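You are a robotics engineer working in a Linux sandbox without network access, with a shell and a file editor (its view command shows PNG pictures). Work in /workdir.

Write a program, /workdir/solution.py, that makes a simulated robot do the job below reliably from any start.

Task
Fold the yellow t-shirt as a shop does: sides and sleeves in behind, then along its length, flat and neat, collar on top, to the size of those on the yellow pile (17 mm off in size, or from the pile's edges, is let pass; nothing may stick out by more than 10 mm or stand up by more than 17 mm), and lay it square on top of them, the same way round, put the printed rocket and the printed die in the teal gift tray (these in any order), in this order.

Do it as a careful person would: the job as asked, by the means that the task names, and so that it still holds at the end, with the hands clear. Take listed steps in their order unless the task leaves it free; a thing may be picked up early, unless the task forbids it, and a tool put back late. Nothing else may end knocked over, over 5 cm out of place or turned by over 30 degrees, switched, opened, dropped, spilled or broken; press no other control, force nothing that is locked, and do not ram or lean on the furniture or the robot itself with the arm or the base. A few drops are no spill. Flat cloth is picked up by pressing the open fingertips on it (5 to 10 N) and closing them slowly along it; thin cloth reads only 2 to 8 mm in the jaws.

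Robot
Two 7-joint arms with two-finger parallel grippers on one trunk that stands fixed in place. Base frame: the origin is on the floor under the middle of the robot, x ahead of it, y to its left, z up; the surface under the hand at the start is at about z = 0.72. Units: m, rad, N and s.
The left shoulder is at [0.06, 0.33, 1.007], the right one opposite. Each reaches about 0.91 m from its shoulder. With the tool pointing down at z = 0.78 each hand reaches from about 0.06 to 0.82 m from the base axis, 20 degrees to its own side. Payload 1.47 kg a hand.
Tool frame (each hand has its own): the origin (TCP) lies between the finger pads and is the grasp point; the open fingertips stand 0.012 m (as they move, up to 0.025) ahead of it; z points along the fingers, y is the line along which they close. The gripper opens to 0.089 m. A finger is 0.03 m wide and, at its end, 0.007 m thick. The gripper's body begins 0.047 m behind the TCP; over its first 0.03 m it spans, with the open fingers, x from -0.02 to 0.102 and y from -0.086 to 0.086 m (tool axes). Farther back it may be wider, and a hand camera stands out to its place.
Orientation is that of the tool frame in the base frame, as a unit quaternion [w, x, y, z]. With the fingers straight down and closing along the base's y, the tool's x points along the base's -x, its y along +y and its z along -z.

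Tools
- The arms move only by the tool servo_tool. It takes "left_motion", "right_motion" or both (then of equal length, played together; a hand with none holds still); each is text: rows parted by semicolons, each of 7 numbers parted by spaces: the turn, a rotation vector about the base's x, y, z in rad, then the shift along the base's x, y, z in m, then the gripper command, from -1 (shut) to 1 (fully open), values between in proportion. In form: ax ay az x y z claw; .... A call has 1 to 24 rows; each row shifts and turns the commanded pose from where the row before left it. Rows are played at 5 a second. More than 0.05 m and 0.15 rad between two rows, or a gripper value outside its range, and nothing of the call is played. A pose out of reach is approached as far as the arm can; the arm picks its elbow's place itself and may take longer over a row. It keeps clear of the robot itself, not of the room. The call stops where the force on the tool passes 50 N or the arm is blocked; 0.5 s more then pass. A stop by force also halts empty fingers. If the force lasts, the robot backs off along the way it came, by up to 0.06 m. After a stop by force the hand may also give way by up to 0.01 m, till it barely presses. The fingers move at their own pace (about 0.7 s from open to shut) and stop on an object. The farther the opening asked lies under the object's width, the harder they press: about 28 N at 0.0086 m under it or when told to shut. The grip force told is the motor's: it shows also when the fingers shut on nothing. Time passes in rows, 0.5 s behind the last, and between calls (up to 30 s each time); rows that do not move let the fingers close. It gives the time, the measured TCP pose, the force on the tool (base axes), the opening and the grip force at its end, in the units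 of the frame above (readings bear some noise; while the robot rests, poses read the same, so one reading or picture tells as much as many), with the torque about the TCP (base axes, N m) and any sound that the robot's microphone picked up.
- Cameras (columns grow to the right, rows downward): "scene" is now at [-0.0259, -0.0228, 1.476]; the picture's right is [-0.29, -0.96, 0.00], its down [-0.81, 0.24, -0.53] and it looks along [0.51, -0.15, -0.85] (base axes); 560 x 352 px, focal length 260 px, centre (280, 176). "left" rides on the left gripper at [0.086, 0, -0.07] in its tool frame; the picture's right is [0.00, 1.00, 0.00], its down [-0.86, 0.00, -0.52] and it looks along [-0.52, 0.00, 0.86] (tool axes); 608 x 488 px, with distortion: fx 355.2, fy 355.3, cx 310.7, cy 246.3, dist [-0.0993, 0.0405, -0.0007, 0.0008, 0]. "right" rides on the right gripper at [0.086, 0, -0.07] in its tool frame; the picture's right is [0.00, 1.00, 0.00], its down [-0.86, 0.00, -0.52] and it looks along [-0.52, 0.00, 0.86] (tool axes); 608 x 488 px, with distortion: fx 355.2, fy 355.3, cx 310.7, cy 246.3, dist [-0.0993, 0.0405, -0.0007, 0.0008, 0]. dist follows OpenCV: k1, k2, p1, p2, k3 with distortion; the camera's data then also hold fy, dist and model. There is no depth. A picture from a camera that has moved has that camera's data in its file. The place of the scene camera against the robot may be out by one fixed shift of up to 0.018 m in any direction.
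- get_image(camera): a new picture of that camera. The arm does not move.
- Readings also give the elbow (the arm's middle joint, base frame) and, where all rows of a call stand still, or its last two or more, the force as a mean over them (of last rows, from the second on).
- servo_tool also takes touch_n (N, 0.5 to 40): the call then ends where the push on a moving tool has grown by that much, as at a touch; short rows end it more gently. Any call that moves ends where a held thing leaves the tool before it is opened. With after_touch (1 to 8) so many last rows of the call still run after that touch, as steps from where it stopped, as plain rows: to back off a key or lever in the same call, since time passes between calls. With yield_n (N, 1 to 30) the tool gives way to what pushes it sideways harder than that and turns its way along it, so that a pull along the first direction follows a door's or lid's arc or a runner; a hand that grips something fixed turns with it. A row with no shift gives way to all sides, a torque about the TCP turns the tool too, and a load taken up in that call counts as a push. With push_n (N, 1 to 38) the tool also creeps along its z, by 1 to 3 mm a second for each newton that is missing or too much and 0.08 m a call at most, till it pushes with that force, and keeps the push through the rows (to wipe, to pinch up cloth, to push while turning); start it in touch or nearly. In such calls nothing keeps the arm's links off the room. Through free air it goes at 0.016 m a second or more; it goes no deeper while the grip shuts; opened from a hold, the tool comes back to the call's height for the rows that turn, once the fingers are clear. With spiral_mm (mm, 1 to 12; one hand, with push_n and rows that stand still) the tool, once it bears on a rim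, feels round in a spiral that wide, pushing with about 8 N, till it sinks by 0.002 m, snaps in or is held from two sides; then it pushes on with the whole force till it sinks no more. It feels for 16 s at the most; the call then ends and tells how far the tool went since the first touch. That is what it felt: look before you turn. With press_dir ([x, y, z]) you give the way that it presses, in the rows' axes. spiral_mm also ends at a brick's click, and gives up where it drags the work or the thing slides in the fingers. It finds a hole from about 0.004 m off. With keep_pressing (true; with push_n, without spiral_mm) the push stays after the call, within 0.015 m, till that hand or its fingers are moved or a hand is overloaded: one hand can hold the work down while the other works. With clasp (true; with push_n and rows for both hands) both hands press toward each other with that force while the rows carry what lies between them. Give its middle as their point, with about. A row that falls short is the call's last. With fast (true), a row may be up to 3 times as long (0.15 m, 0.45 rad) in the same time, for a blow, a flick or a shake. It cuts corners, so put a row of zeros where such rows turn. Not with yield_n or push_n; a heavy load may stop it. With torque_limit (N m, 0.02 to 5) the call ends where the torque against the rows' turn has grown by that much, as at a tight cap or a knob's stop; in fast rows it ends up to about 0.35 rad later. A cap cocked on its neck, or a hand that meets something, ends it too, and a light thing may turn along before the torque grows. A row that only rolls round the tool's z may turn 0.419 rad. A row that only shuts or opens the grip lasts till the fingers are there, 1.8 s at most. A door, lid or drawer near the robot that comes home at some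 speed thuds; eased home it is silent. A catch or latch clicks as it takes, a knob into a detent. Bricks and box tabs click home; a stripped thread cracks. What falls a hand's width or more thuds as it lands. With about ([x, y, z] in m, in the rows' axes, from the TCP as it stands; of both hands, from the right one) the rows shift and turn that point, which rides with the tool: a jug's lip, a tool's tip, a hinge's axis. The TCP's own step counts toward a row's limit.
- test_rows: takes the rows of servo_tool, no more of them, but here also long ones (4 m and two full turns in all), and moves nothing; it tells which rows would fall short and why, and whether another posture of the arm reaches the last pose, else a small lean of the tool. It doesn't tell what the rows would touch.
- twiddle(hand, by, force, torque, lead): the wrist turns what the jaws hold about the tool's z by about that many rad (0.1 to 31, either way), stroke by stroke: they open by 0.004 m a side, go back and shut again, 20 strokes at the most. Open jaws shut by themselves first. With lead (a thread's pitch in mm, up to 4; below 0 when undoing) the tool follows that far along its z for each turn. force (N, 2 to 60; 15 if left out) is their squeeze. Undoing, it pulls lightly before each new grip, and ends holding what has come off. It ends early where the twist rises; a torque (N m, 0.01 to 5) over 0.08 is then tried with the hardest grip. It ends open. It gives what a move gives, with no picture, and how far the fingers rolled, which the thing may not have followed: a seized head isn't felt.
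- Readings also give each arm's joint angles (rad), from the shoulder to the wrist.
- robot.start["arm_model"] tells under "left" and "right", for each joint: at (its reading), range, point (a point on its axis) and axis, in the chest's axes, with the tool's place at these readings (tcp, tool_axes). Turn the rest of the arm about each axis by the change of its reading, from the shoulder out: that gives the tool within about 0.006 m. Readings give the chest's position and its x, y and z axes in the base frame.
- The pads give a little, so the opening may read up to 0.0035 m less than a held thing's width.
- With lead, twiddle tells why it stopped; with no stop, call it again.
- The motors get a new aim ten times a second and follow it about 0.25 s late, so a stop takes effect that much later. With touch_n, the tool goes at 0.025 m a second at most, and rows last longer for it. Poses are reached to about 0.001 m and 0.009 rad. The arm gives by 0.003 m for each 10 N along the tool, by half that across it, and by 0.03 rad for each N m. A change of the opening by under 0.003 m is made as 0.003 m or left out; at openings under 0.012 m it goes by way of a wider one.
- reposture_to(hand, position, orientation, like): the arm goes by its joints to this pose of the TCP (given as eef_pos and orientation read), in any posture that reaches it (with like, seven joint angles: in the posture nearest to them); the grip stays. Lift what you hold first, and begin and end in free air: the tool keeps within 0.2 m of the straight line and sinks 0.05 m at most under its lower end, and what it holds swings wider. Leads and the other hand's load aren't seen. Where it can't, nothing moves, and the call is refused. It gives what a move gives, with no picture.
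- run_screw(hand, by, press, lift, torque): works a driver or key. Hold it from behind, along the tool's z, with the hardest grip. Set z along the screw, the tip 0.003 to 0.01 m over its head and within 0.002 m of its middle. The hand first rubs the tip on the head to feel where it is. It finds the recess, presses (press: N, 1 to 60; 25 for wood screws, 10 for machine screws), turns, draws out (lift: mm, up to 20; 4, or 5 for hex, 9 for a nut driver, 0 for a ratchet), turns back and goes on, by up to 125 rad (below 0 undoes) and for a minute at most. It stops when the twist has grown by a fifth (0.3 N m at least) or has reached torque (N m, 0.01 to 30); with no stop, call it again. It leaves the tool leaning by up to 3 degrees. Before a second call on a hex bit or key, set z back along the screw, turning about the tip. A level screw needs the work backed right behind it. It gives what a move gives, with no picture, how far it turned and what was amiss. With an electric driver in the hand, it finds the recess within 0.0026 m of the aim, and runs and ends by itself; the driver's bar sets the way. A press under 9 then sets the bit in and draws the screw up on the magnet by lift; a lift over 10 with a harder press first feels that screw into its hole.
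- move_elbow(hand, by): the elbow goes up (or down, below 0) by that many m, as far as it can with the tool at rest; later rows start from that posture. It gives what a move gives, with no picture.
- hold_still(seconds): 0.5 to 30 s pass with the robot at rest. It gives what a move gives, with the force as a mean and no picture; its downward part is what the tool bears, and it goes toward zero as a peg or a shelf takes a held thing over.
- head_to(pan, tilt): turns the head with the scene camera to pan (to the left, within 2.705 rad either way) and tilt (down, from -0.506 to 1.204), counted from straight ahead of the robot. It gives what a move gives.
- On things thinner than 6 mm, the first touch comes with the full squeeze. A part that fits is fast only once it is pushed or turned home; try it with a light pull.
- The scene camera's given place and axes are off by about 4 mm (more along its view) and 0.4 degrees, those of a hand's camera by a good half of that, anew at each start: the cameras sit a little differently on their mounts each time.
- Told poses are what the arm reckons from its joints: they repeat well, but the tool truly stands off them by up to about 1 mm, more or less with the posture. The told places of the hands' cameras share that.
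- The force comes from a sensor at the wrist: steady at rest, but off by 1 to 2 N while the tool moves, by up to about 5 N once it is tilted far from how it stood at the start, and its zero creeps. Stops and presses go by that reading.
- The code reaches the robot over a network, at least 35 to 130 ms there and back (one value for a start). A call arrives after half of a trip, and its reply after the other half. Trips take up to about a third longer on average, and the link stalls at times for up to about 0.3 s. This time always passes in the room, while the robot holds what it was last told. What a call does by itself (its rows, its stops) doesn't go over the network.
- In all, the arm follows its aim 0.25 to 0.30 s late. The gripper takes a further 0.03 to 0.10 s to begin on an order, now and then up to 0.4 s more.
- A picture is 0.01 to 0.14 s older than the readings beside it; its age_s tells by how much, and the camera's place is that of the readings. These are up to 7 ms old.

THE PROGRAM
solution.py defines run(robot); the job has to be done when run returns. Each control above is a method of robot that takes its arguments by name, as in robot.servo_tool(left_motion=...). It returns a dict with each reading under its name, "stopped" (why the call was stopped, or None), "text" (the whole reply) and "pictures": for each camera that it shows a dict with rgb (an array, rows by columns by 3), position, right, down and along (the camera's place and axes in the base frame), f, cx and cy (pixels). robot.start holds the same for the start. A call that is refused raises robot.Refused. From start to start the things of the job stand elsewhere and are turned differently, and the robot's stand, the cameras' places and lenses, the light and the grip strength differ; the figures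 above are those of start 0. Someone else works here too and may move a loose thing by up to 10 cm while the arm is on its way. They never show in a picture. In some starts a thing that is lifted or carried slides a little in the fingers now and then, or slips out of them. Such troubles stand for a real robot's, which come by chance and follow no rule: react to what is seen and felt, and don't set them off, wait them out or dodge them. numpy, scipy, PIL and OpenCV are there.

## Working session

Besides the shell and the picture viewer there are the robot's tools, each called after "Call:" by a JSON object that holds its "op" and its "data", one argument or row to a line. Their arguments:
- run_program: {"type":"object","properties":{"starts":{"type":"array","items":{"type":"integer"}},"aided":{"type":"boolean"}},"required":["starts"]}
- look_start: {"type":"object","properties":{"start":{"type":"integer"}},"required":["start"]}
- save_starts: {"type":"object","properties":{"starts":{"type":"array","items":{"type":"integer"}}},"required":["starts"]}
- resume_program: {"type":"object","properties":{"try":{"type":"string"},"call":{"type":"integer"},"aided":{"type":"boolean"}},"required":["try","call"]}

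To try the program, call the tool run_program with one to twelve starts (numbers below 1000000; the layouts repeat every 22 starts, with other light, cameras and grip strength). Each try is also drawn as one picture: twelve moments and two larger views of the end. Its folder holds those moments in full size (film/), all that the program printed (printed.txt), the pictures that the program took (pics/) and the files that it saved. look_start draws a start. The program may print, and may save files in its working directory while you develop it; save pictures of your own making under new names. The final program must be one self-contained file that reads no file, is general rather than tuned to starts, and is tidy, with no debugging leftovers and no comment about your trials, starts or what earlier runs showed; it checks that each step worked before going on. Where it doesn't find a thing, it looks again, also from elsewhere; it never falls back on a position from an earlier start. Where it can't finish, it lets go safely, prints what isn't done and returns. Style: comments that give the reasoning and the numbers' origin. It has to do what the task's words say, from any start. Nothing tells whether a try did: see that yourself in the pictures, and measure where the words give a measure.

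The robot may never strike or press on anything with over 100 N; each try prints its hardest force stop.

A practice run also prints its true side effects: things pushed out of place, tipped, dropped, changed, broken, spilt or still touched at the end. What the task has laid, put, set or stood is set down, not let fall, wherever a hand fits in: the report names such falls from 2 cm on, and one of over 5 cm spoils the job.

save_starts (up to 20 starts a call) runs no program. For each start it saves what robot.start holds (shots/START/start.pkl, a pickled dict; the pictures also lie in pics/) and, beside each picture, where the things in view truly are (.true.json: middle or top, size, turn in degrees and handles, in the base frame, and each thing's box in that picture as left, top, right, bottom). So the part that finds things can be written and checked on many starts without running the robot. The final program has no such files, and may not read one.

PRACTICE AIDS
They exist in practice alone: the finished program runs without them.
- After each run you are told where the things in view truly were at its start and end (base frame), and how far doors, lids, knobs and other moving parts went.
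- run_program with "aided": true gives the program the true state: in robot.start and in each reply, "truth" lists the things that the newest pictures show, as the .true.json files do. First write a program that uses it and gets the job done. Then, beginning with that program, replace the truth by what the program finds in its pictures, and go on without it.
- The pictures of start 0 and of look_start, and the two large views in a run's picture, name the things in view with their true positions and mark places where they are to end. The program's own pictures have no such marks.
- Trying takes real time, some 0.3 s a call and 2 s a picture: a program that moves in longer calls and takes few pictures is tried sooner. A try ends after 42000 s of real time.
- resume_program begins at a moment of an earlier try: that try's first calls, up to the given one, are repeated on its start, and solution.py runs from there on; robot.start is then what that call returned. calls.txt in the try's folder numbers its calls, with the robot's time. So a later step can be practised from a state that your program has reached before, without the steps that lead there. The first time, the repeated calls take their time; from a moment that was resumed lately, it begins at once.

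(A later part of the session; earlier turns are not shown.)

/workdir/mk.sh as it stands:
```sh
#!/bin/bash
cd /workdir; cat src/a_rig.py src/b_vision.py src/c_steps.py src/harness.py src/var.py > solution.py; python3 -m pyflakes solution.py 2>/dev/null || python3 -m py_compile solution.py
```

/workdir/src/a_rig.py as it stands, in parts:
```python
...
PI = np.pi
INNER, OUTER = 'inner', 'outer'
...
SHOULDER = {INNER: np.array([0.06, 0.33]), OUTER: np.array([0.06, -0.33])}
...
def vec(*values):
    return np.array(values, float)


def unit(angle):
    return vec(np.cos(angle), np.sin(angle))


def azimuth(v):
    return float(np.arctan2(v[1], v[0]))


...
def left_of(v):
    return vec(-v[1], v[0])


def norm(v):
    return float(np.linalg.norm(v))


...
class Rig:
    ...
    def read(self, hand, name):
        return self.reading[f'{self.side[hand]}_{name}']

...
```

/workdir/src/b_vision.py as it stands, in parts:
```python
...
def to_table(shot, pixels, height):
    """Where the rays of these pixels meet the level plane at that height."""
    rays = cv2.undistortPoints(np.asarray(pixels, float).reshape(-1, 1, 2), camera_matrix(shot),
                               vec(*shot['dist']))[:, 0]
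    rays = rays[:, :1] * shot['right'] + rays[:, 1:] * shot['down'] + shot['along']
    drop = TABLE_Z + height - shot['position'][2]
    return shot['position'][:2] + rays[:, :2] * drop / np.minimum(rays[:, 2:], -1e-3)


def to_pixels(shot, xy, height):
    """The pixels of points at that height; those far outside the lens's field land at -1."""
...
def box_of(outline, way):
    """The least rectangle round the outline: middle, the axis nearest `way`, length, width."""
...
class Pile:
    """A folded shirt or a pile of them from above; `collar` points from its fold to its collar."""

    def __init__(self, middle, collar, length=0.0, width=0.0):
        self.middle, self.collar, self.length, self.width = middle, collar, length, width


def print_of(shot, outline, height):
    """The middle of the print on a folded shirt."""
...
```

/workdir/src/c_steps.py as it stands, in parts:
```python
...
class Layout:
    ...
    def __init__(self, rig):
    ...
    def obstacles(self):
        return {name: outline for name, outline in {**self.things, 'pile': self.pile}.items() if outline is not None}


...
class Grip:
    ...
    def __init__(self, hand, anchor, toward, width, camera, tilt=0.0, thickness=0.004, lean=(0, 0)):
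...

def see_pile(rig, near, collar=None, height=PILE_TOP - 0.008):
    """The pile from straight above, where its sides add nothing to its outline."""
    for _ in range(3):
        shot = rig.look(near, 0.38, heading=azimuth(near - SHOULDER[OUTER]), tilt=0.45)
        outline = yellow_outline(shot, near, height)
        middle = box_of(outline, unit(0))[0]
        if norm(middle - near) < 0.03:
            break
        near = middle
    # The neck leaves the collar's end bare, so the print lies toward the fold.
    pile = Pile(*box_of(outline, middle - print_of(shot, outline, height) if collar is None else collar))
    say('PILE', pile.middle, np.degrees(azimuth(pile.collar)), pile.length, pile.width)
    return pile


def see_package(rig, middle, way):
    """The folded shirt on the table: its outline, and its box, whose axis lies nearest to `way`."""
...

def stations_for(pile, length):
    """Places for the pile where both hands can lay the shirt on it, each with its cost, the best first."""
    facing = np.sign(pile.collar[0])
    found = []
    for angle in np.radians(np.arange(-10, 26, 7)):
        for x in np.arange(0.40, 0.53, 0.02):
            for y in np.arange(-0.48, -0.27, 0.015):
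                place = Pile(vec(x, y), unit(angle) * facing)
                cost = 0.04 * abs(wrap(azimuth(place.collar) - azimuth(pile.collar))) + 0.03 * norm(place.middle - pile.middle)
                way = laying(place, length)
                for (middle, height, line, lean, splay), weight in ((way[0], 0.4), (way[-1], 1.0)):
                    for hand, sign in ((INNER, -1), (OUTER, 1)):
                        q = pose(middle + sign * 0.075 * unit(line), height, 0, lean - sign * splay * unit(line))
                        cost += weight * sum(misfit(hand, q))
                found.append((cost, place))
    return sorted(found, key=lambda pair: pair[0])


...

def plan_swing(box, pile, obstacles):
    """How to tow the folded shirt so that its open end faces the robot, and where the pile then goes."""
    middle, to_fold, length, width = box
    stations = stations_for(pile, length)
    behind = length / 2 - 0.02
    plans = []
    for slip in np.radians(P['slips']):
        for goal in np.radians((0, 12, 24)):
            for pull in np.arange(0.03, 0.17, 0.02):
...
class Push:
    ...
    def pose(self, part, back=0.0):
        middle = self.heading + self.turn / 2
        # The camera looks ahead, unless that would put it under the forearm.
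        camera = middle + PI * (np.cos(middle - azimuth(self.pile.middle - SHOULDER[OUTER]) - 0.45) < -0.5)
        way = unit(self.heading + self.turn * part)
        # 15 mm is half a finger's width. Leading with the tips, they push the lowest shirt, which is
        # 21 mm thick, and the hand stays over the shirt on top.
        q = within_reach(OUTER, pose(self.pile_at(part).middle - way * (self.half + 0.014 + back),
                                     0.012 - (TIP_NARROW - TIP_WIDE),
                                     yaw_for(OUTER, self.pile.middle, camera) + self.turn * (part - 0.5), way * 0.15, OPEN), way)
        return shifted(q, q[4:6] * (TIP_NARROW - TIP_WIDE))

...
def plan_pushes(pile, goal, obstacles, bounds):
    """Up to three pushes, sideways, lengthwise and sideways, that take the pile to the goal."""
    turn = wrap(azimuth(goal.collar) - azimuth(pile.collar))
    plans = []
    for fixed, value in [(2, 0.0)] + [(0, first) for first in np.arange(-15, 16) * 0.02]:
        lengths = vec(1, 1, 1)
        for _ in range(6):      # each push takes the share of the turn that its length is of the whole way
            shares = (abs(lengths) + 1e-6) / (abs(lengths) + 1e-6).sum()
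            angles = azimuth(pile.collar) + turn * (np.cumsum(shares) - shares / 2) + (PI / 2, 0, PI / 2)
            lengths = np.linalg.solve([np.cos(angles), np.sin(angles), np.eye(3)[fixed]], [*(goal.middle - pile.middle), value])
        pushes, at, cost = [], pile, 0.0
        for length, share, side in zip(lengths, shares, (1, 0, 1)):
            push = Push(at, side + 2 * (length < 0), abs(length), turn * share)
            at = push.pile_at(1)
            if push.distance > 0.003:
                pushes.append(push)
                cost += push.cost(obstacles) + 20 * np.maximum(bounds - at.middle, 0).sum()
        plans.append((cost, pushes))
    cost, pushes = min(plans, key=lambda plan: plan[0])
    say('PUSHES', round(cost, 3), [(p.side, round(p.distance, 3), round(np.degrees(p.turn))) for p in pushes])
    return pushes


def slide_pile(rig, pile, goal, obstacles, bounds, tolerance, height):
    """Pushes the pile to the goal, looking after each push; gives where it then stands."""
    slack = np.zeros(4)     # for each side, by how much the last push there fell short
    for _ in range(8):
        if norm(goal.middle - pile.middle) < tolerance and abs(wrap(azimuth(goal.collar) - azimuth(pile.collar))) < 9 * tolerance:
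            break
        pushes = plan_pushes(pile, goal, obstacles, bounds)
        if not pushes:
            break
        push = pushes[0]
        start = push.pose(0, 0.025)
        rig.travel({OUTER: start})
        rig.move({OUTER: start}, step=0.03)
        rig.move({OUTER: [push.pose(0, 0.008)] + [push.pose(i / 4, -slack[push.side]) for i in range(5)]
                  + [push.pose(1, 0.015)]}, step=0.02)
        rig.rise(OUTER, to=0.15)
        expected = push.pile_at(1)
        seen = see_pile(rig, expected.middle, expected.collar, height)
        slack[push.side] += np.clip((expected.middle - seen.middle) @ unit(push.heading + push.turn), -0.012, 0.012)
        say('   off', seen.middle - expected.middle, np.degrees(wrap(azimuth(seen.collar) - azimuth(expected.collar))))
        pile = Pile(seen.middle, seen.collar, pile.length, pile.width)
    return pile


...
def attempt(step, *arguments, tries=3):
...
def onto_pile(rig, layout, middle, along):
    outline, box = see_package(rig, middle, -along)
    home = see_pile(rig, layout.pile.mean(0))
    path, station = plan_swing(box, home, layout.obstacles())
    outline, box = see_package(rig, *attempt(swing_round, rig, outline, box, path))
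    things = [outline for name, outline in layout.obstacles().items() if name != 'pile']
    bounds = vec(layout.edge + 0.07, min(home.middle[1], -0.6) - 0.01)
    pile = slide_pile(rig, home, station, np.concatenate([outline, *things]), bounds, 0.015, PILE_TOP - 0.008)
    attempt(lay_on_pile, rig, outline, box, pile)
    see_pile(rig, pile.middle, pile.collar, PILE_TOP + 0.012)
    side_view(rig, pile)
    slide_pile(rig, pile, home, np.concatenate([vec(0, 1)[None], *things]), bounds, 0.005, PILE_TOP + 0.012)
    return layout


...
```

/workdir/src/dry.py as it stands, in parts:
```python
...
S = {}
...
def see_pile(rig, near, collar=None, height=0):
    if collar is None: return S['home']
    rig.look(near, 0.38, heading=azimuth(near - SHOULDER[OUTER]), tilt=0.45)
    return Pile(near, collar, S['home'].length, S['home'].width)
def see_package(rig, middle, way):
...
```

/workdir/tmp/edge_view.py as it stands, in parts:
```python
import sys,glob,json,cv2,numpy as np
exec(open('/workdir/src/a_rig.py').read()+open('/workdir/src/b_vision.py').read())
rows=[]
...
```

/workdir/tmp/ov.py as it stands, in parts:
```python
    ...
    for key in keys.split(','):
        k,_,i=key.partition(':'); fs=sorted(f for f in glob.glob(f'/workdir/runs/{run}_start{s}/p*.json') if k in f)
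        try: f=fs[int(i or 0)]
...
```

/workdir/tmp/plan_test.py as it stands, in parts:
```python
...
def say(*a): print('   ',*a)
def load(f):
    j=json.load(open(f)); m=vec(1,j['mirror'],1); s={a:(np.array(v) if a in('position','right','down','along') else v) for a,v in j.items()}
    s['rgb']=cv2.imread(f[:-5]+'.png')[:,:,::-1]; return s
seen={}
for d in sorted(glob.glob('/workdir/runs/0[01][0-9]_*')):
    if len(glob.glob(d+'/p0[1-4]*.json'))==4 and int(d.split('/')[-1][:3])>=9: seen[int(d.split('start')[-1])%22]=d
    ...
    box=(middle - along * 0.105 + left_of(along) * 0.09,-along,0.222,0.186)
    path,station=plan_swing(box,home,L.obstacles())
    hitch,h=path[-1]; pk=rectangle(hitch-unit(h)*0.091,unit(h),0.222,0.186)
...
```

View /workdir/tmp/a.png

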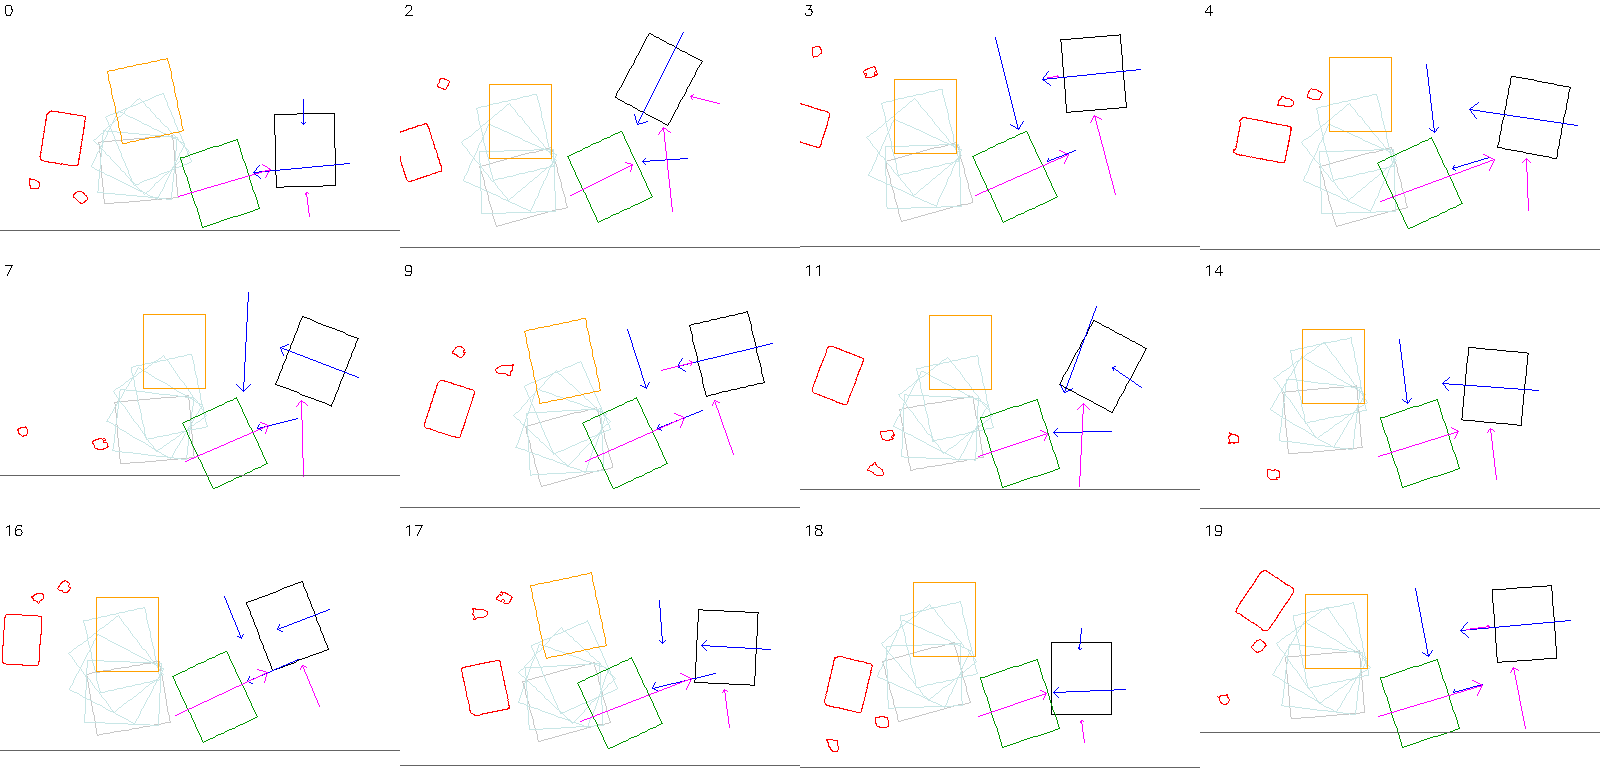

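```bash
cd /workdir && python3 - <<'E'
c=open('src/c_steps.py').read()
def rep(old,new,cnt=1):
    global c
    assert old in c, old
    c=c.replace(old,new,cnt)
rep("def stations_for(pile, length):","def stations_for(pile, length, edge):")
rep("for x in np.arange(0.40, 0.53, 0.02):\n            for y in np.arange(-0.48","for x in np.arange(max(0.40, edge + 0.135), 0.55, 0.02):\n            for y in np.arange(-0.48")
rep("def plan_swing(box, pile, obstacles):","def plan_swing(box, pile, obstacles, edge):")
rep("stations_for(pile, length)\n","stations_for(pile, length, edge)\n")
rep("plan_swing(box, home, layout.obstacles())","plan_swing(box, home, layout.obstacles(), layout.edge)")
rep('''        # The camera looks ahead, unless that would put it under the forearm.
        camera = middle + PI * (np.cos(middle - azimuth(self.pile.middle - SHOULDER[OUTER]) - 0.45) < -0.5)''','''        # The camera is on the side away from the shoulder, which rises when the hand leans for reach.
        camera = middle + PI * (unit(middle) @ (self.pile.middle - unit(middle) * self.half - SHOULDER[OUTER]) < 0)''')
rep('''    pile = Pile(*box_of(outline, middle - print_of(shot, outline, height) if collar is None else collar))
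''','''    mark = print_of(shot, outline, height)
    pile = Pile(*box_of(outline, middle - mark if collar is None else collar), mark)
''')
rep("pile.length, pile.width)\n    return pile\n\n\ndef see_package","pile.length, pile.width, 'print', (mark - pile.middle) @ pile.collar, (mark - pile.middle) @ left_of(pile.collar))\n    return pile\n\n\ndef see_package")
rep("pile = Pile(seen.middle, seen.collar, pile.length, pile.width)","pile = Pile(seen.middle, seen.collar, pile.length, pile.width, seen.mark)")
rep('''    attempt(lay_on_pile, rig, outline, box, pile)
''','''    # Pushing may have shifted the shirts on each other; the print tells where the top one is.
    top = Pile(pile.mark + pile.collar * norm(home.middle - home.mark), pile.collar)
    say('TOP', top.middle, top.middle - pile.middle)
    attempt(lay_on_pile, rig, outline, box, top)
''')
rep("[(p.side, round(p.distance, 3), round(np.degrees(p.turn))) for p in pushes]","[(int(p.side), round(float(p.distance), 3), round(np.degrees(p.turn))) for p in pushes]")
open('src/c_steps.py','w').write(c)
b=open('src/b_vision.py').read()
b=b.replace('''    def __init__(self, middle, collar, length=0.0, width=0.0):
        self.middle, self.collar, self.length, self.width = middle, collar, length, width''','''    def __init__(self, middle, collar, length=0.0, width=0.0, mark=None):
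        self.middle, self.collar, self.length, self.width, self.mark = middle, collar, length, width, mark''')
open('src/b_vision.py','w').write(b)
d=open('src/dry.py').read()
d=d.replace("S['home'].length, S['home'].width)","S['home'].length, S['home'].width, near - 0.017 * collar)")
open('src/dry.py','w').write(d)
E
sed -i 's/plan_swing(box,home,L.obstacles())/plan_swing(box,home,L.obstacles(),L.edge)/' tmp/plan_test.py; python3 tmp/plan_test.py 7,19,3 ; cat src/a_rig.py src/b_vision.py src/c_steps.py src/harness.py src/dry.py > solution.py; python3 -m py_compile solution.py
```

```text
3 N place [ 0.345 -0.212] -75 crowd 0.0 home [ 0.729 -0.581] -175
    SWING [68.     0.     0.03   0.     0.024  0.026] hitch [ 0.692 -0.077] STATION [ 0.42  -0.345] -155.0
    PUSHES 0.706 [(3, 0.26, 9), (0, 0.254, 9), (3, 0.064, 2)]
    PUSHES 0.087 [(1, 0.28, -11), (2, 0.219, -9), (1, 0.008, 0)]
    leans [[-0.55, 0.15], [-0.29, 0.15], [0.15, 0.15], [0.15, 0.15], [0.15, 0.15], [0.15, 0.15]] t 1.0
7 F place [ 0.36  -0.276] -85 crowd 0.0 home [ 0.646 -0.651] -21
    SWING [84.     0.     0.17   0.006  0.192  0.062] hitch [ 0.806 -0.223] STATION [ 0.439 -0.375] 25.000000000000004
    PUSHES 0.318 [(1, 0.22, 19), (2, 0.22, 19), (1, 0.095, 8)]
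    PUSHES 0.068 [(3, 0.246, -28), (0, 0.164, -18)]
    leans [[0.11, 0.14], [-0.35, 0.14], [0.15, 0.15], [0.15, 0.13], [0.15, 0.14]] t 1.1
19 F place [ 0.375 -0.188] -85 crowd 0.0 home [ 0.638 -0.674] 4
    SWING [76.     0.     0.03   0.     0.027  0.051] hitch [ 0.705 -0.108] STATION [ 0.447 -0.375] 25.000000000000004
    PUSHES 0.265 [(1, 0.3, 13), (2, 0.122, 5), (1, 0.05, 2)]
    PUSHES 0.083 [(3, 0.28, -14), (0, 0.1, -5), (3, 0.048, -2)]
    leans [[-0.29, 0.15], [0.15, 0.15], [0.15, 0.15], [0.15, 0.15], [0.15, 0.15], [0.15, 0.15]] t 1.0
```

Call:
{"op": "run_program", "data": {
  "starts": [1,5,6,8,10,12,13,15,20,21,3,7],
  "aided": true
}}

```text
start 1: the program ran to its end; ended at 46 s after 26 calls; force stops 0; side effects: none; picture: runs/012_start1/film.png
truly, at the start (base frame, m): yellow t-shirt middle [0.563, -0.206, 0.722], its own corners (two of the hem, then the upper outer ends) [[0.33, -0.041, 0.722], [0.333, -0.374, 0.722], [0.68, -0.457, 0.723], [0.676, 0.047, 0.723]], the middle of its top edge [0.766, -0.204, 0.722], 100% lying open; printed rocket middle [0.331, 0.102, 0.751], turned -175.0 degrees; teal gift tray top [0.494, 0.213, 0.724], turned -99.0 degrees; printed die middle [0.455, 0.04, 0.734], turned -179.0 degrees; teal gift tray middle [0.494, 0.213, 0.735], turned -99.0 degrees
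truly, at the end (base frame, m): yellow t-shirt middle [0.563, -0.206, 0.722], its own corners (two of the hem, then the upper outer ends) [[0.33, -0.041, 0.722], [0.333, -0.374, 0.722], [0.68, -0.457, 0.723], [0.676, 0.047, 0.723]], the middle of its top edge [0.766, -0.204, 0.722], 100% lying open; printed rocket middle [0.331, 0.102, 0.751], turned -175.0 degrees; teal gift tray top [0.494, 0.213, 0.724], turned -99.0 degrees; printed die middle [0.455, 0.04, 0.734], turned -179.0 degrees; folded yellow t-shirt middle [0.513, -0.597, 0.751], turned -93.0 degrees; folded yellow t-shirt middle [0.523, -0.597, 0.73], turned -96.0 degrees; teal gift tray middle [0.494, 0.213, 0.735], turned -99.0 degrees; wax rag middle [0.651, -1.02, 0.903], its own corners [[0.716, -1.086, 0.901], [0.717, -1.08, 0.903], [0.713, -1.081, 0.904], [0.709, -1.084, 0.906]], 27% lying open
Not done: an arm cannot get where it is needed

start 5: the program ran to its end; ended at 118 s after 54 calls; force stops 0; side effects: none; picture: runs/012_start5/film.png
truly, at the start (base frame, m): yellow t-shirt middle [0.537, -0.181, 0.722], its own corners (two of the hem, then the upper outer ends) [[0.291, -0.037, 0.722], [0.322, -0.369, 0.722], [0.675, -0.422, 0.723], [0.627, 0.081, 0.723]], the middle of its top edge [0.739, -0.162, 0.722], 100% lying open; printed rocket middle [0.473, 0.209, 0.751], turned -41.0 degrees; teal gift tray top [0.662, 0.137, 0.724], turned -101.0 degrees; printed die middle [0.307, 0.114, 0.734], turned 125.0 degrees; teal gift tray middle [0.662, 0.137, 0.735], turned -101.0 degrees
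truly, at the end (base frame, m): yellow t-shirt middle [0.537, -0.181, 0.722], its own corners (two of the hem, then the upper outer ends) [[0.291, -0.037, 0.722], [0.322, -0.369, 0.722], [0.675, -0.422, 0.723], [0.627, 0.081, 0.723]], the middle of its top edge [0.739, -0.162, 0.722], 100% lying open; printed rocket middle [0.473, 0.209, 0.751], turned -41.0 degrees; teal gift tray top [0.662, 0.137, 0.724], turned -101.0 degrees; printed die middle [0.307, 0.114, 0.734], turned 125.0 degrees; folded yellow t-shirt middle [0.429, -0.581, 0.751], turned -99.0 degrees; folded yellow t-shirt middle [0.439, -0.585, 0.73], turned -102.0 degrees; teal gift tray middle [0.662, 0.137, 0.735], turned -101.0 degrees
dry ok

start 6: the program ran to its end; ended at 45 s after 23 calls; force stops 1, the hardest at 50 N; side effects: none; picture: runs/012_start6/film.png
truly, at the start (base frame, m): yellow t-shirt middle [0.623, 0.179, 0.722], its own corners (two of the hem, then the upper outer ends) [[0.866, 0.031, 0.722], [0.841, 0.363, 0.722], [0.49, 0.422, 0.723], [0.528, -0.081, 0.723]], the middle of its top edge [0.421, 0.164, 0.722], 100% lying open; printed rocket middle [0.764, -0.256, 0.751], turned 96.0 degrees; teal gift tray top [0.617, -0.214, 0.724], turned 92.0 degrees; printed die middle [0.634, -0.071, 0.734], turned 148.0 degrees
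truly, at the end (base frame, m): yellow t-shirt middle [0.623, 0.179, 0.722], its own corners (two of the hem, then the upper outer ends) [[0.866, 0.031, 0.722], [0.841, 0.363, 0.722], [0.49, 0.422, 0.723], [0.528, -0.081, 0.723]], the middle of its top edge [0.421, 0.164, 0.722], 100% lying open; printed rocket middle [0.764, -0.256, 0.751], turned 96.0 degrees; teal gift tray top [0.617, -0.214, 0.724], turned 92.0 degrees; printed die middle [0.634, -0.071, 0.734], turned 148.0 degrees; folded yellow t-shirt middle [0.544, 0.628, 0.751], turned 89.0 degrees; folded yellow t-shirt middle [0.533, 0.626, 0.73], turned 87.0 degrees; teal gift tray middle [0.617, -0.214, 0.735], turned 92.0 degrees
Not done: stopped in row 3 (left hand): the force on the tool passed its limit at 50 N (the readings are from after the stop); the commanded pose is now the measured one

start 8: the program ran to its end; ended at 48 s after 23 calls; force stops 1, the hardest at 50 N; side effects: none; picture: runs/012_start8/film.png
truly, at the start (base frame, m): yellow t-shirt middle [0.53, -0.197, 0.722], its own corners (two of the hem, then the upper outer ends) [[0.296, -0.034, 0.722], [0.302, -0.367, 0.722], [0.649, -0.447, 0.723], [0.64, 0.058, 0.723]], the middle of its top edge [0.733, -0.193, 0.722], 100% lying open; printed rocket middle [0.318, 0.176, 0.751], turned -70.0 degrees; teal gift tray top [0.574, 0.207, 0.724], turned -32.0 degrees; printed die middle [0.459, 0.081, 0.734], turned -177.0 degrees; teal gift tray middle [0.574, 0.207, 0.735], turned -32.0 degrees
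truly, at the end (base frame, m): yellow t-shirt middle [0.53, -0.197, 0.722], its own corners (two of the hem, then the upper outer ends) [[0.296, -0.034, 0.722], [0.302, -0.367, 0.722], [0.649, -0.447, 0.723], [0.64, 0.058, 0.723]], the middle of its top edge [0.733, -0.193, 0.722], 100% lying open; printed rocket middle [0.318, 0.176, 0.751], turned -70.0 degrees; teal gift tray top [0.574, 0.207, 0.724], turned -32.0 degrees; printed die middle [0.459, 0.081, 0.734], turned -177.0 degrees; folded yellow t-shirt middle [0.526, -0.617, 0.751], turned -114.0 degrees; folded yellow t-shirt middle [0.535, -0.613, 0.73], turned -117.0 degrees; teal gift tray middle [0.574, 0.207, 0.735], turned -32.0 degrees; g clamp middle [0.19, -1.0, 0.913], turned 95.0 degrees; glue brush middle [0.354, -1.17, 0.906], turned 100.0 degrees
Not done: stopped in row 3 (right hand): the force on the tool passed its limit at 50 N (the readings are from after the stop); the commanded pose is now the measured one

start 10: the program ran to its end; ended at 48 s after 23 calls; force stops 1, the hardest at 50 N; side effects: none; picture: runs/012_start10/film.png
truly, at the start (base frame, m): yellow t-shirt middle [0.593, 0.288, 0.722], its own corners (two of the hem, then the upper outer ends) [[0.831, 0.13, 0.722], [0.818, 0.463, 0.722], [0.468, 0.535, 0.723], [0.488, 0.031, 0.723]], the middle of its top edge [0.39, 0.28, 0.722], 100% lying open; printed rocket middle [0.735, -0.144, 0.751], turned 174.0 degrees; teal gift tray top [0.571, -0.075, 0.724], turned 79.0 degrees; printed die middle [0.716, 0.028, 0.734], turned -107.0 degrees
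truly, at the end (base frame, m): yellow t-shirt middle [0.593, 0.288, 0.722], its own corners (two of the hem, then the upper outer ends) [[0.831, 0.13, 0.722], [0.818, 0.463, 0.722], [0.468, 0.535, 0.723], [0.488, 0.031, 0.723]], the middle of its top edge [0.39, 0.28, 0.722], 100% lying open; printed rocket middle [0.735, -0.144, 0.751], turned 174.0 degrees; teal gift tray top [0.571, -0.075, 0.724], turned 79.0 degrees; printed die middle [0.716, 0.028, 0.734], turned -107.0 degrees; folded yellow t-shirt middle [0.467, 0.715, 0.751], turned 110.0 degrees; folded yellow t-shirt middle [0.458, 0.705, 0.73], turned 107.0 degrees; teal gift tray middle [0.571, -0.075, 0.735], turned 79.0 degrees
Not done: stopped in row 3 (left hand): the force on the tool passed its limit at 50 N (the readings are from after the stop); the commanded pose is now the measured one

start 12: the program ran to its end; ended at 54 s after 28 calls; force stops 1, the hardest at 50 N; side effects: none; picture: runs/012_start12/film.png
truly, at the start (base frame, m): yellow t-shirt middle [0.56, -0.203, 0.722], its own corners (two of the hem, then the upper outer ends) [[0.328, -0.038, 0.722], [0.33, -0.37, 0.722], [0.676, -0.454, 0.723], [0.673, 0.05, 0.723]], the middle of its top edge [0.763, -0.202, 0.722], 100% lying open; printed rocket middle [0.335, 0.222, 0.751], turned -73.0 degrees; teal gift tray top [0.562, 0.192, 0.724], turned -11.0 degrees; printed die middle [0.322, 0.041, 0.734], turned -133.0 degrees; teal gift tray middle [0.562, 0.192, 0.735], turned -11.0 degrees
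truly, at the end (base frame, m): yellow t-shirt middle [0.56, -0.203, 0.722], its own corners (two of the hem, then the upper outer ends) [[0.328, -0.038, 0.722], [0.33, -0.37, 0.722], [0.676, -0.454, 0.723], [0.673, 0.05, 0.723]], the middle of its top edge [0.763, -0.202, 0.722], 100% lying open; printed rocket middle [0.335, 0.222, 0.751], turned -73.0 degrees; teal gift tray top [0.562, 0.192, 0.724], turned -11.0 degrees; printed die middle [0.322, 0.041, 0.734], turned -133.0 degrees; folded yellow t-shirt middle [0.469, -0.629, 0.751], turned -101.0 degrees; folded yellow t-shirt middle [0.479, -0.631, 0.73], turned -103.0 degrees; teal gift tray middle [0.562, 0.192, 0.735], turned -11.0 degrees
Not done: stopped in row 3 (right hand): the force on the tool passed its limit at 50 N (the readings are from after the stop); the commanded pose is now the measured one

start 13: the program ran to its end; ended at 124 s after 54 calls; force stops 0; side effects: none; picture: runs/012_start13/film.png
truly, at the start (base frame, m): yellow t-shirt middle [0.529, -0.202, 0.722], its own corners (two of the hem, then the upper outer ends) [[0.299, -0.033, 0.722], [0.296, -0.366, 0.722], [0.642, -0.455, 0.723], [0.646, 0.05, 0.723]], the middle of its top edge [0.732, -0.204, 0.722], 100% lying open; printed rocket middle [0.312, 0.079, 0.751], turned -13.0 degrees; teal gift tray top [0.597, 0.21, 0.724], turned -115.0 degrees; printed die middle [0.392, 0.127, 0.734], turned -139.0 degrees; teal gift tray middle [0.597, 0.21, 0.735], turned -115.0 degrees
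truly, at the end (base frame, m): yellow t-shirt middle [0.529, -0.202, 0.722], its own corners (two of the hem, then the upper outer ends) [[0.299, -0.033, 0.722], [0.296, -0.366, 0.722], [0.642, -0.455, 0.723], [0.646, 0.05, 0.723]], the middle of its top edge [0.732, -0.204, 0.722], 100% lying open; printed rocket middle [0.312, 0.079, 0.751], turned -13.0 degrees; teal gift tray top [0.597, 0.21, 0.724], turned -115.0 degrees; printed die middle [0.392, 0.127, 0.734], turned -139.0 degrees; folded yellow t-shirt middle [0.507, -0.587, 0.751], turned -96.0 degrees; folded yellow t-shirt middle [0.517, -0.59, 0.73], turned -98.0 degrees; teal gift tray middle [0.597, 0.21, 0.735], turned -115.0 degrees
dry ok

start 15: the program ran to its end; ended at 94 s after 43 calls; force stops 0; side effects: none; picture: runs/012_start15/film.png
truly, at the start (base frame, m): yellow t-shirt middle [0.561, -0.203, 0.722], its own corners (two of the hem, then the upper outer ends) [[0.328, -0.038, 0.722], [0.331, -0.371, 0.722], [0.678, -0.454, 0.723], [0.674, 0.05, 0.723]], the middle of its top edge [0.764, -0.201, 0.722], 100% lying open; printed rocket middle [0.349, 0.229, 0.751], turned -115.0 degrees; teal gift tray top [0.654, 0.193, 0.724], turned -121.0 degrees; printed die middle [0.375, 0.08, 0.734], turned 12.0 degrees; teal gift tray middle [0.654, 0.193, 0.735], turned -121.0 degrees
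truly, at the end (base frame, m): yellow t-shirt middle [0.561, -0.203, 0.722], its own corners (two of the hem, then the upper outer ends) [[0.328, -0.038, 0.722], [0.331, -0.371, 0.722], [0.678, -0.454, 0.723], [0.674, 0.05, 0.723]], the middle of its top edge [0.764, -0.201, 0.722], 100% lying open; printed rocket middle [0.349, 0.229, 0.751], turned -115.0 degrees; teal gift tray top [0.654, 0.193, 0.724], turned -121.0 degrees; printed die middle [0.375, 0.08, 0.734], turned 12.0 degrees; folded yellow t-shirt middle [0.533, -0.604, 0.751], turned -64.0 degrees; folded yellow t-shirt middle [0.54, -0.598, 0.73], turned -67.0 degrees; teal gift tray middle [0.654, 0.193, 0.735], turned -121.0 degrees
dry ok

start 20: the program ran to its end; ended at 47 s after 23 calls; force stops 1, the hardest at 50 N; side effects: none; picture: runs/012_start20/film.png
truly, at the start (base frame, m): yellow t-shirt middle [0.628, 0.146, 0.722], its own corners (two of the hem, then the upper outer ends) [[0.853, -0.028, 0.722], [0.865, 0.304, 0.722], [0.522, 0.402, 0.723], [0.504, -0.102, 0.723]], the middle of its top edge [0.425, 0.153, 0.722], 100% lying open; printed rocket middle [0.699, -0.322, 0.751], turned -139.0 degrees; teal gift tray top [0.502, -0.225, 0.724], turned 81.0 degrees; printed die middle [0.756, -0.187, 0.734], turned -45.0 degrees
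truly, at the end (base frame, m): yellow t-shirt middle [0.628, 0.146, 0.722], its own corners (two of the hem, then the upper outer ends) [[0.853, -0.028, 0.722], [0.865, 0.304, 0.722], [0.522, 0.402, 0.723], [0.504, -0.102, 0.723]], the middle of its top edge [0.425, 0.153, 0.722], 100% lying open; printed rocket middle [0.699, -0.322, 0.751], turned -139.0 degrees; teal gift tray top [0.502, -0.225, 0.724], turned 81.0 degrees; printed die middle [0.756, -0.187, 0.734], turned -45.0 degrees; folded yellow t-shirt middle [0.651, 0.588, 0.751], turned 99.0 degrees; folded yellow t-shirt middle [0.64, 0.576, 0.73], turned 97.0 degrees; wax rag middle [0.5, 0.97, 0.903], its own corners [[0.435, 1.036, 0.901], [0.434, 1.03, 0.903], [0.438, 1.031, 0.904], [0.441, 1.034, 0.906]], 27% lying open; teal gift tray middle [0.502, -0.225, 0.735], turned 81.0 degrees; g clamp middle [0.96, 0.95, 0.913], turned -85.0 degrees
Not done: stopped in row 3 (left hand): the force on the tool passed its limit at 50 N (the readings are from after the stop); the commanded pose is now the measured one

start 21: the program ran to its end; ended at 54 s after 28 calls; force stops 1, the hardest at 50 N; side effects: none; picture: runs/012_start21/film.png
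truly, at the start (base frame, m): yellow t-shirt middle [0.524, -0.201, 0.722], its own corners (two of the hem, then the upper outer ends) [[0.288, -0.04, 0.722], [0.297, -0.373, 0.722], [0.646, -0.45, 0.723], [0.632, 0.055, 0.723]], the middle of its top edge [0.727, -0.195, 0.722], 100% lying open; printed rocket middle [0.327, 0.175, 0.751], turned 106.0 degrees; teal gift tray top [0.596, 0.189, 0.724], turned -62.0 degrees; printed die middle [0.319, 0.023, 0.734], turned 162.0 degrees; teal gift tray middle [0.596, 0.189, 0.735], turned -62.0 degrees
truly, at the end (base frame, m): yellow t-shirt middle [0.524, -0.201, 0.722], its own corners (two of the hem, then the upper outer ends) [[0.288, -0.04, 0.722], [0.297, -0.373, 0.722], [0.646, -0.45, 0.723], [0.632, 0.055, 0.723]], the middle of its top edge [0.727, -0.195, 0.722], 100% lying open; printed rocket middle [0.327, 0.175, 0.751], turned 106.0 degrees; teal gift tray top [0.596, 0.189, 0.724], turned -62.0 degrees; printed die middle [0.319, 0.023, 0.734], turned 162.0 degrees; folded yellow t-shirt middle [0.488, -0.609, 0.751], turned -84.0 degrees; folded yellow t-shirt middle [0.5, -0.601, 0.73], turned -86.0 degrees; teal gift tray middle [0.596, 0.189, 0.735], turned -62.0 degrees
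Not done: stopped in row 3 (right hand): the force on the tool passed its limit at 50 N (the readings are from after the stop); the commanded pose is now the measured one

start 3: the program ran to its end; ended at 127 s after 58 calls; force stops 0; side effects: none; picture: runs/012_start3/film.png
truly, at the start (base frame, m): yellow t-shirt middle [0.54, 0.139, 0.722], its own corners (two of the hem, then the upper outer ends) [[0.77, -0.03, 0.722], [0.773, 0.303, 0.722], [0.428, 0.392, 0.723], [0.422, -0.112, 0.723]], the middle of its top edge [0.337, 0.141, 0.722], 100% lying open; printed rocket middle [0.793, -0.246, 0.751], turned 92.0 degrees; teal gift tray top [0.579, -0.3, 0.724], turned -163.0 degrees; printed die middle [0.727, -0.092, 0.734], turned -22.0 degrees; teal gift tray middle [0.579, -0.3, 0.735], turned -163.0 degrees
truly, at the end (base frame, m): yellow t-shirt middle [0.54, 0.139, 0.722], its own corners (two of the hem, then the upper outer ends) [[0.77, -0.03, 0.722], [0.773, 0.303, 0.722], [0.428, 0.392, 0.723], [0.422, -0.112, 0.723]], the middle of its top edge [0.337, 0.141, 0.722], 100% lying open; printed rocket middle [0.793, -0.246, 0.751], turned 92.0 degrees; teal gift tray top [0.579, -0.3, 0.724], turned -163.0 degrees; printed die middle [0.727, -0.092, 0.734], turned -22.0 degrees; folded yellow t-shirt middle [0.728, 0.577, 0.751], turned 85.0 degrees; teal gift tray middle [0.579, -0.3, 0.735], turned -163.0 degrees; folded yellow t-shirt middle [0.718, 0.579, 0.73], turned 83.0 degrees
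dry ok

start 7: the program ran to its end; ended at 132 s after 59 calls; force stops 0; side effects: none; picture: runs/012_start7/film.png
truly, at the start (base frame, m): yellow t-shirt middle [0.626, -0.239, 0.722], its own corners (two of the hem, then the upper outer ends) [[0.401, -0.064, 0.722], [0.389, -0.397, 0.722], [0.731, -0.495, 0.723], [0.75, 0.009, 0.723]], the middle of its top edge [0.829, -0.247, 0.722], 100% lying open; printed rocket middle [0.43, 0.232, 0.751], turned -167.0 degrees; teal gift tray top [0.566, 0.166, 0.724], turned -90.0 degrees; printed die middle [0.397, 0.003, 0.734], turned 22.0 degrees; teal gift tray middle [0.566, 0.166, 0.735], turned -90.0 degrees
truly, at the end (base frame, m): yellow t-shirt middle [0.626, -0.239, 0.722], its own corners (two of the hem, then the upper outer ends) [[0.401, -0.064, 0.722], [0.389, -0.397, 0.722], [0.731, -0.495, 0.723], [0.75, 0.009, 0.723]], the middle of its top edge [0.829, -0.247, 0.722], 100% lying open; printed rocket middle [0.43, 0.232, 0.751], turned -167.0 degrees; teal gift tray top [0.566, 0.166, 0.724], turned -90.0 degrees; printed die middle [0.397, 0.003, 0.734], turned 22.0 degrees; folded yellow t-shirt middle [0.647, -0.65, 0.751], turned -111.0 degrees; folded yellow t-shirt middle [0.657, -0.647, 0.73], turned -113.0 degrees; teal gift tray middle [0.566, 0.166, 0.735], turned -90.0 degrees
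dry ok
```

```bash
cd /workdir; for s in 1 6 8 10 12 20 21; do echo == $s; grep -v '^  File\|^    [a-z~^]\|^              [f^]\|^Trace' runs/012_start$s/log.txt | tail -7 | cut -c1-200; done; for s in 5 13 15 3 7; do echo == $s; grep -B3 'TEXT' runs/012_start$s/log.txt | cut -c1-200 | head -20; done
```

```text
== 1
 45.2  115 onto_pile.slide_pile.travel n=1
      o [ 0.664 -0.591  0.132 -3.186 -0.102 -0.014] F=[-0.3, -0.2, 0.1] o=0.0883 g=0.1 
   TEXT ['right hand out of reach, approached as far as the arm can: row 1 (row 1: joint 1 at its end (1 is at the shoulder); short by 0.014 m and 0.017 rad)']
 46.0  117 onto_pile.slide_pile.travel n=1
      o [ 0.665 -0.592  0.131 -3.184 -0.102 -0.014] F=[0.1, 0.3, 0.3] o=0.0883 g=0.0 
   TEXT ['right hand out of reach, approached as far as the arm can: row 1 (row 1: joint 1 at its end (1 is at the shoulder); short by 0.012 m and 0.017 rad)']
<run_path>.Trouble: an arm cannot get where it is needed
== 6
PUSHES 0.081 [(3, 0.08, 5), (0, 0.073, 5), (3, 0.223, 15)]
 44.2  114 onto_pile.slide_pile.travel n=16
      o [ 0.541 -0.76   0.129 -4.718 -0.002  0.15 ] F=[-0.5, 0.6, -0.4] o=0.0883 g=0.1
 45.4  117 onto_pile.slide_pile n=3
      o [ 0.543 -0.76   0.055 -4.721  0.001  0.142] F=[-0.6, 0.4, 1.3] o=0.0883 g=0.1 
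   TEXT ['stops so far: 1, the hardest at 50 N', 'stopped in row 3 (left hand): the force on the tool passed its limit at 50 N (the readings are from after the stop); the commanded pose is now the mea
<run_path>.Trouble: stopped in row 3 (left hand): the force on the tool passed its limit at 50 N (the readings are from after the stop); the commanded pose is now the measured one
== 8
PUSHES 0.088 [(1, 0.22, 24), (2, 0.147, 16), (1, 0.069, 8)]
 46.5  109 onto_pile.slide_pile.travel n=18
      o [ 0.475 -0.738  0.131 -5.119  0.054  0.134] F=[0.1, -0.2, -0.1] o=0.0884 g=0.0
 47.8  113 onto_pile.slide_pile n=3
      o [ 0.474 -0.738  0.045 -5.122  0.058  0.134] F=[0.0, 0.0, -0.1] o=0.0884 g=0.1 
   TEXT ['stops so far: 1, the hardest at 50 N', 'stopped in row 3 (right hand): the force on the tool passed its limit at 50 N (the readings are from after the stop); the commanded pose is now the me
<run_path>.Trouble: stopped in row 3 (right hand): the force on the tool passed its limit at 50 N (the readings are from after the stop); the commanded pose is now the measured one
== 10
PUSHES 0.072 [(3, 0.369, 37), (0, 0.082, 8)]
 46.2  112 onto_pile.slide_pile.travel n=20
      o [ 0.422 -0.839  0.13  -5.062  0.053  0.147] F=[0.3, 0.4, -0.8] o=0.0888 g=0.1
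 47.5  115 onto_pile.slide_pile n=3
      o [ 0.423 -0.84   0.049 -5.059  0.053  0.137] F=[0.4, -0.6, 0.2] o=0.0888 g=0.0 
   TEXT ['stops so far: 1, the hardest at 50 N', 'stopped in row 3 (left hand): the force on the tool passed its limit at 50 N (the readings are from after the stop); the commanded pose is now the mea
<run_path>.Trouble: stopped in row 3 (left hand): the force on the tool passed its limit at 50 N (the readings are from after the stop); the commanded pose is now the measured one
== 12
PUSHES 0.041 [(1, 0.292, 30)]
 52.3  133 onto_pile.slide_pile.travel n=10
      o [ 0.493 -0.763  0.129 -4.805  0.018  0.149] F=[-0.2, 0.1, -0.4] o=0.0888 g=0.0
 53.5  135 onto_pile.slide_pile n=3
      o [ 0.493 -0.764  0.055 -4.805  0.015  0.144] F=[-0.7, 1.0, 2.0] o=0.0888 g=0.0 
   TEXT ['stops so far: 1, the hardest at 50 N', 'stopped in row 3 (right hand): the force on the tool passed its limit at 50 N (the readings are from after the stop); the commanded pose is now the me
<run_path>.Trouble: stopped in row 3 (right hand): the force on the tool passed its limit at 50 N (the readings are from after the stop); the commanded pose is now the measured one
== 20
PUSHES 0.189 [(3, 0.28, 18), (0, 0.228, 15), (3, 0.042, 3)]
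 45.4  115 onto_pile.slide_pile.travel n=18
      o [ 0.626 -0.718  0.132 -4.894  0.051  0.136] F=[1.0, -0.1, 0.4] o=0.0888 g=0.1
 46.7  118 onto_pile.slide_pile n=3
      o [ 0.624 -0.72   0.054 -4.91   0.027  0.131] F=[0.7, -0.1, 1.7] o=0.0888 g=0.1 
   TEXT ['stops so far: 1, the hardest at 50 N', 'stopped in row 3 (left hand): the force on the tool passed its limit at 50 N (the readings are from after the stop); the commanded pose is now the mea
<run_path>.Trouble: stopped in row 3 (left hand): the force on the tool passed its limit at 50 N (the readings are from after the stop); the commanded pose is now the measured one
== 21
PUSHES 0.034 [(1, 0.263, 9)]
 52.3  133 onto_pile.slide_pile.travel n=8
      o [ 0.481 -0.745  0.132 -4.559 -0.022  0.153] F=[-0.2, -0.4, 0.0] o=0.0887 g=0.0
 53.5  136 onto_pile.slide_pile n=3
      o [ 0.481 -0.747  0.055 -4.559 -0.021  0.145] F=[-0.5, 0.3, 1.0] o=0.0887 g=0.0 
   TEXT ['stops so far: 1, the hardest at 50 N', 'stopped in row 3 (right hand): the force on the tool passed its limit at 50 N (the readings are from after the stop); the commanded pose is now the me
<run_path>.Trouble: stopped in row 3 (right hand): the force on the tool passed its limit at 50 N (the readings are from after the stop); the commanded pose is now the measured one
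== 5
== 13
== 15
== 3
== 7
```

```bash
cd /workdir && python3 -c "
import cv2,numpy as np
a=[cv2.imread(f'runs/012_start{s}/film.png')[600:] for s in (8,10,20)]
cv2.imwrite('tmp/a.png',np.vstack(a))"; python3 - <<'E'
import json,glob
for s in (1,6,8,10,12,20,21):
    f=sorted(glob.glob(f'/workdir/runs/012_start{s}/p05*.json'))[0]
    print(s,[(t['name'],t.get('centre')) for t in json.load(open(f))['truth'] if 'shirt' not in t['name']])
E
```

```text
1 [('printed rocket', [0.331, 0.102, 0.751]), ('teal gift tray', None), ('printed die', [0.455, 0.04, 0.734]), ('teal gift tray', [0.494, 0.213, 0.735])]
6 [('printed rocket', [0.764, -0.256, 0.751]), ('teal gift tray', None), ('printed die', [0.634, -0.071, 0.734]), ('teal gift tray', [0.617, -0.214, 0.735]), ('wax rag', [0.55, 1.02, 0.903])]
8 [('printed rocket', [0.318, 0.176, 0.751]), ('teal gift tray', None), ('printed die', [0.459, 0.081, 0.734]), ('teal gift tray', [0.574, 0.207, 0.735])]
10 [('printed rocket', [0.735, -0.144, 0.751]), ('teal gift tray', None), ('printed die', [0.716, 0.028, 0.734]), ('teal gift tray', [0.571, -0.075, 0.735])]
12 [('printed rocket', [0.335, 0.222, 0.751]), ('teal gift tray', None), ('printed die', [0.322, 0.041, 0.734]), ('teal gift tray', [0.562, 0.192, 0.735])]
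20 [('printed rocket', [0.699, -0.322, 0.751]), ('teal gift tray', None), ('printed die', [0.756, -0.187, 0.734]), ('teal gift tray', [0.502, -0.225, 0.735]), ('wax rag', [0.5, 0.97, 0.903])]
21 [('printed rocket', [0.327, 0.175, 0.751]), ('teal gift tray', None), ('printed die', [0.319, 0.023, 0.734]), ('teal gift tray', [0.596, 0.189, 0.735])]
```

View /workdir/tmp/a.png

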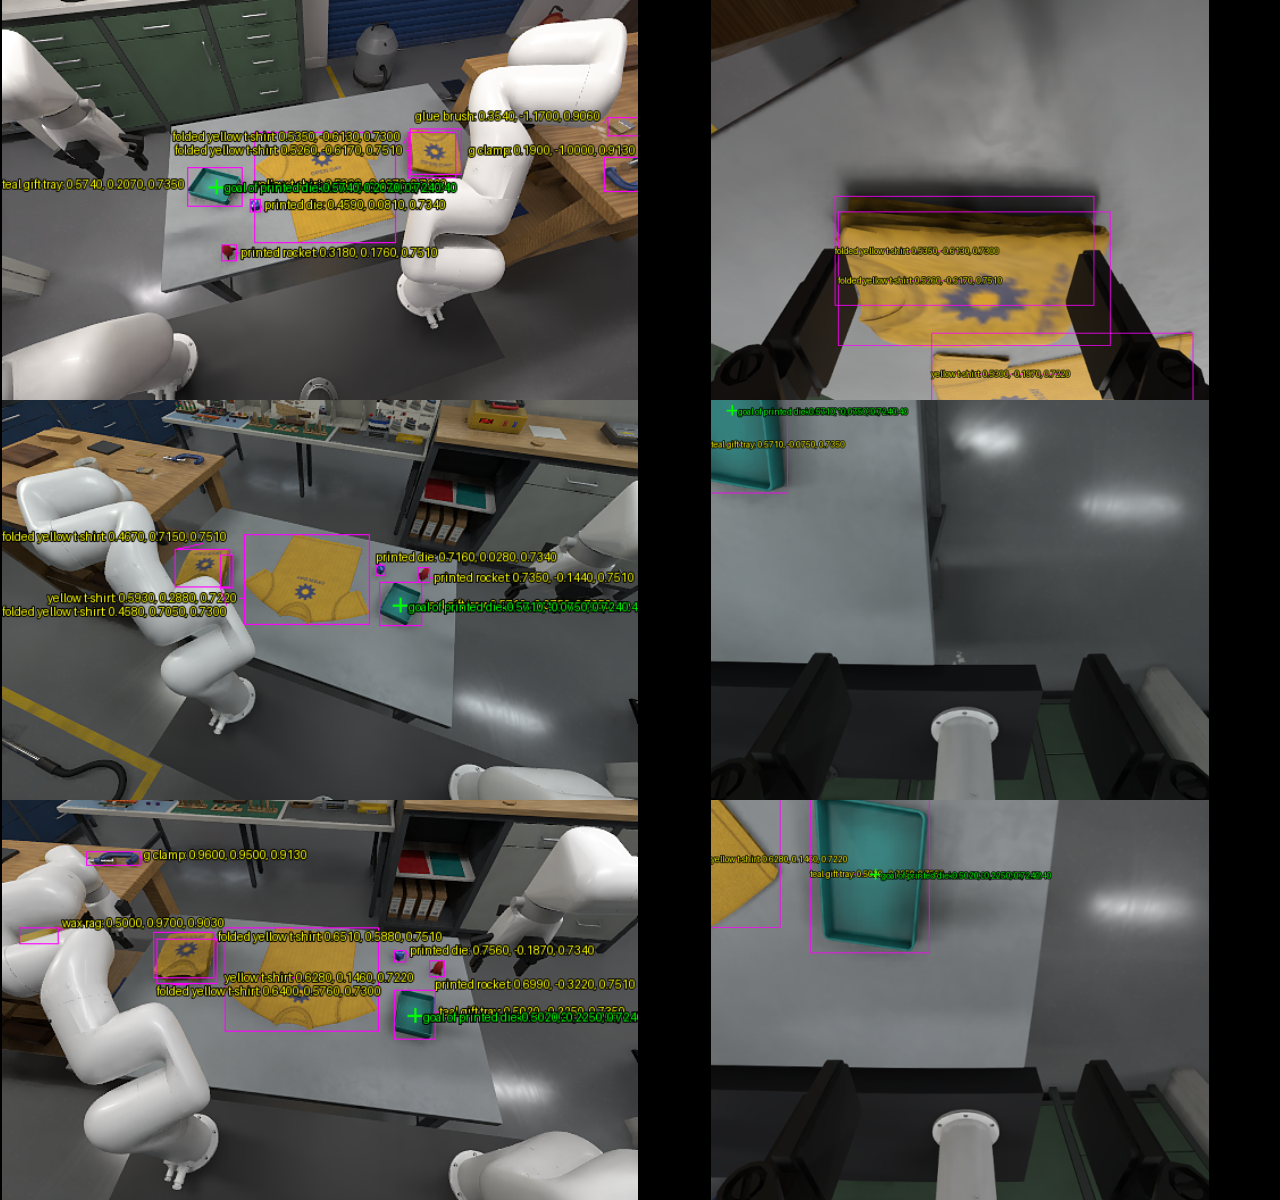

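```bash
cd /workdir && cat > tmp/bench.py <<'E'
import sys,glob,json,cv2,numpy as np
exec(open('/workdir/src/a_rig.py').read()+open('/workdir/src/b_vision.py').read())
seen={}
for d in sorted(glob.glob('/workdir/runs/0[01][0-9]_*')):
    if int(d.split('/')[-1][:3])>=11:
        fs=sorted(f for f in glob.glob(d+'/p*.json') if 'see_pile' in f or f.split('/')[-1].startswith('p05') and '012_' in d)
        if fs: seen[int(d.split('start')[-1])%22]=fs[0]
t=[]
for lay,f in sorted(seen.items()):
    j=json.load(open(f)); m=vec(1,j['mirror'],1); s={a:(np.array(v)*m if a in('position','right','down','along') else v) for a,v in j.items()}
    im=cv2.imread(f[:-5]+'.png')
    x=np.arange(0.9,0.2,-0.004); y=np.arange(-0.6,-1.1,-0.002)
    g=np.stack(np.broadcast_arrays(x[:,None],y[None]),-1)
    v=cv2.remap(im,to_pixels(s,g,0.18),None,cv2.INTER_LINEAR)
    for yy in (-0.7,-0.8,-0.9,-1.0): c=int((-0.6-yy)/0.002); v[-12:,c]=(0,0,255); cv2.putText(v,str(yy),(c-14,160),0,0.35,(0,0,255))
    p=[q for q in j['truth'] if 'folded' in q['name']]
    cv2.putText(v,f"{lay} {p[0]['centre'][0]:.2f},{p[0]['centre'][1]*m[1]:.2f}",(3,12),0,0.4,(0,255,0)); t.append(v)
while len(t)%5: t.append(t[0]*0)
cv2.imwrite('/workdir/tmp/a.png',np.vstack([np.hstack(t[i:i+5]) for i in range(0,len(t),5)]))
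E
python3 tmp/bench.py
```

```text
(no output)
```

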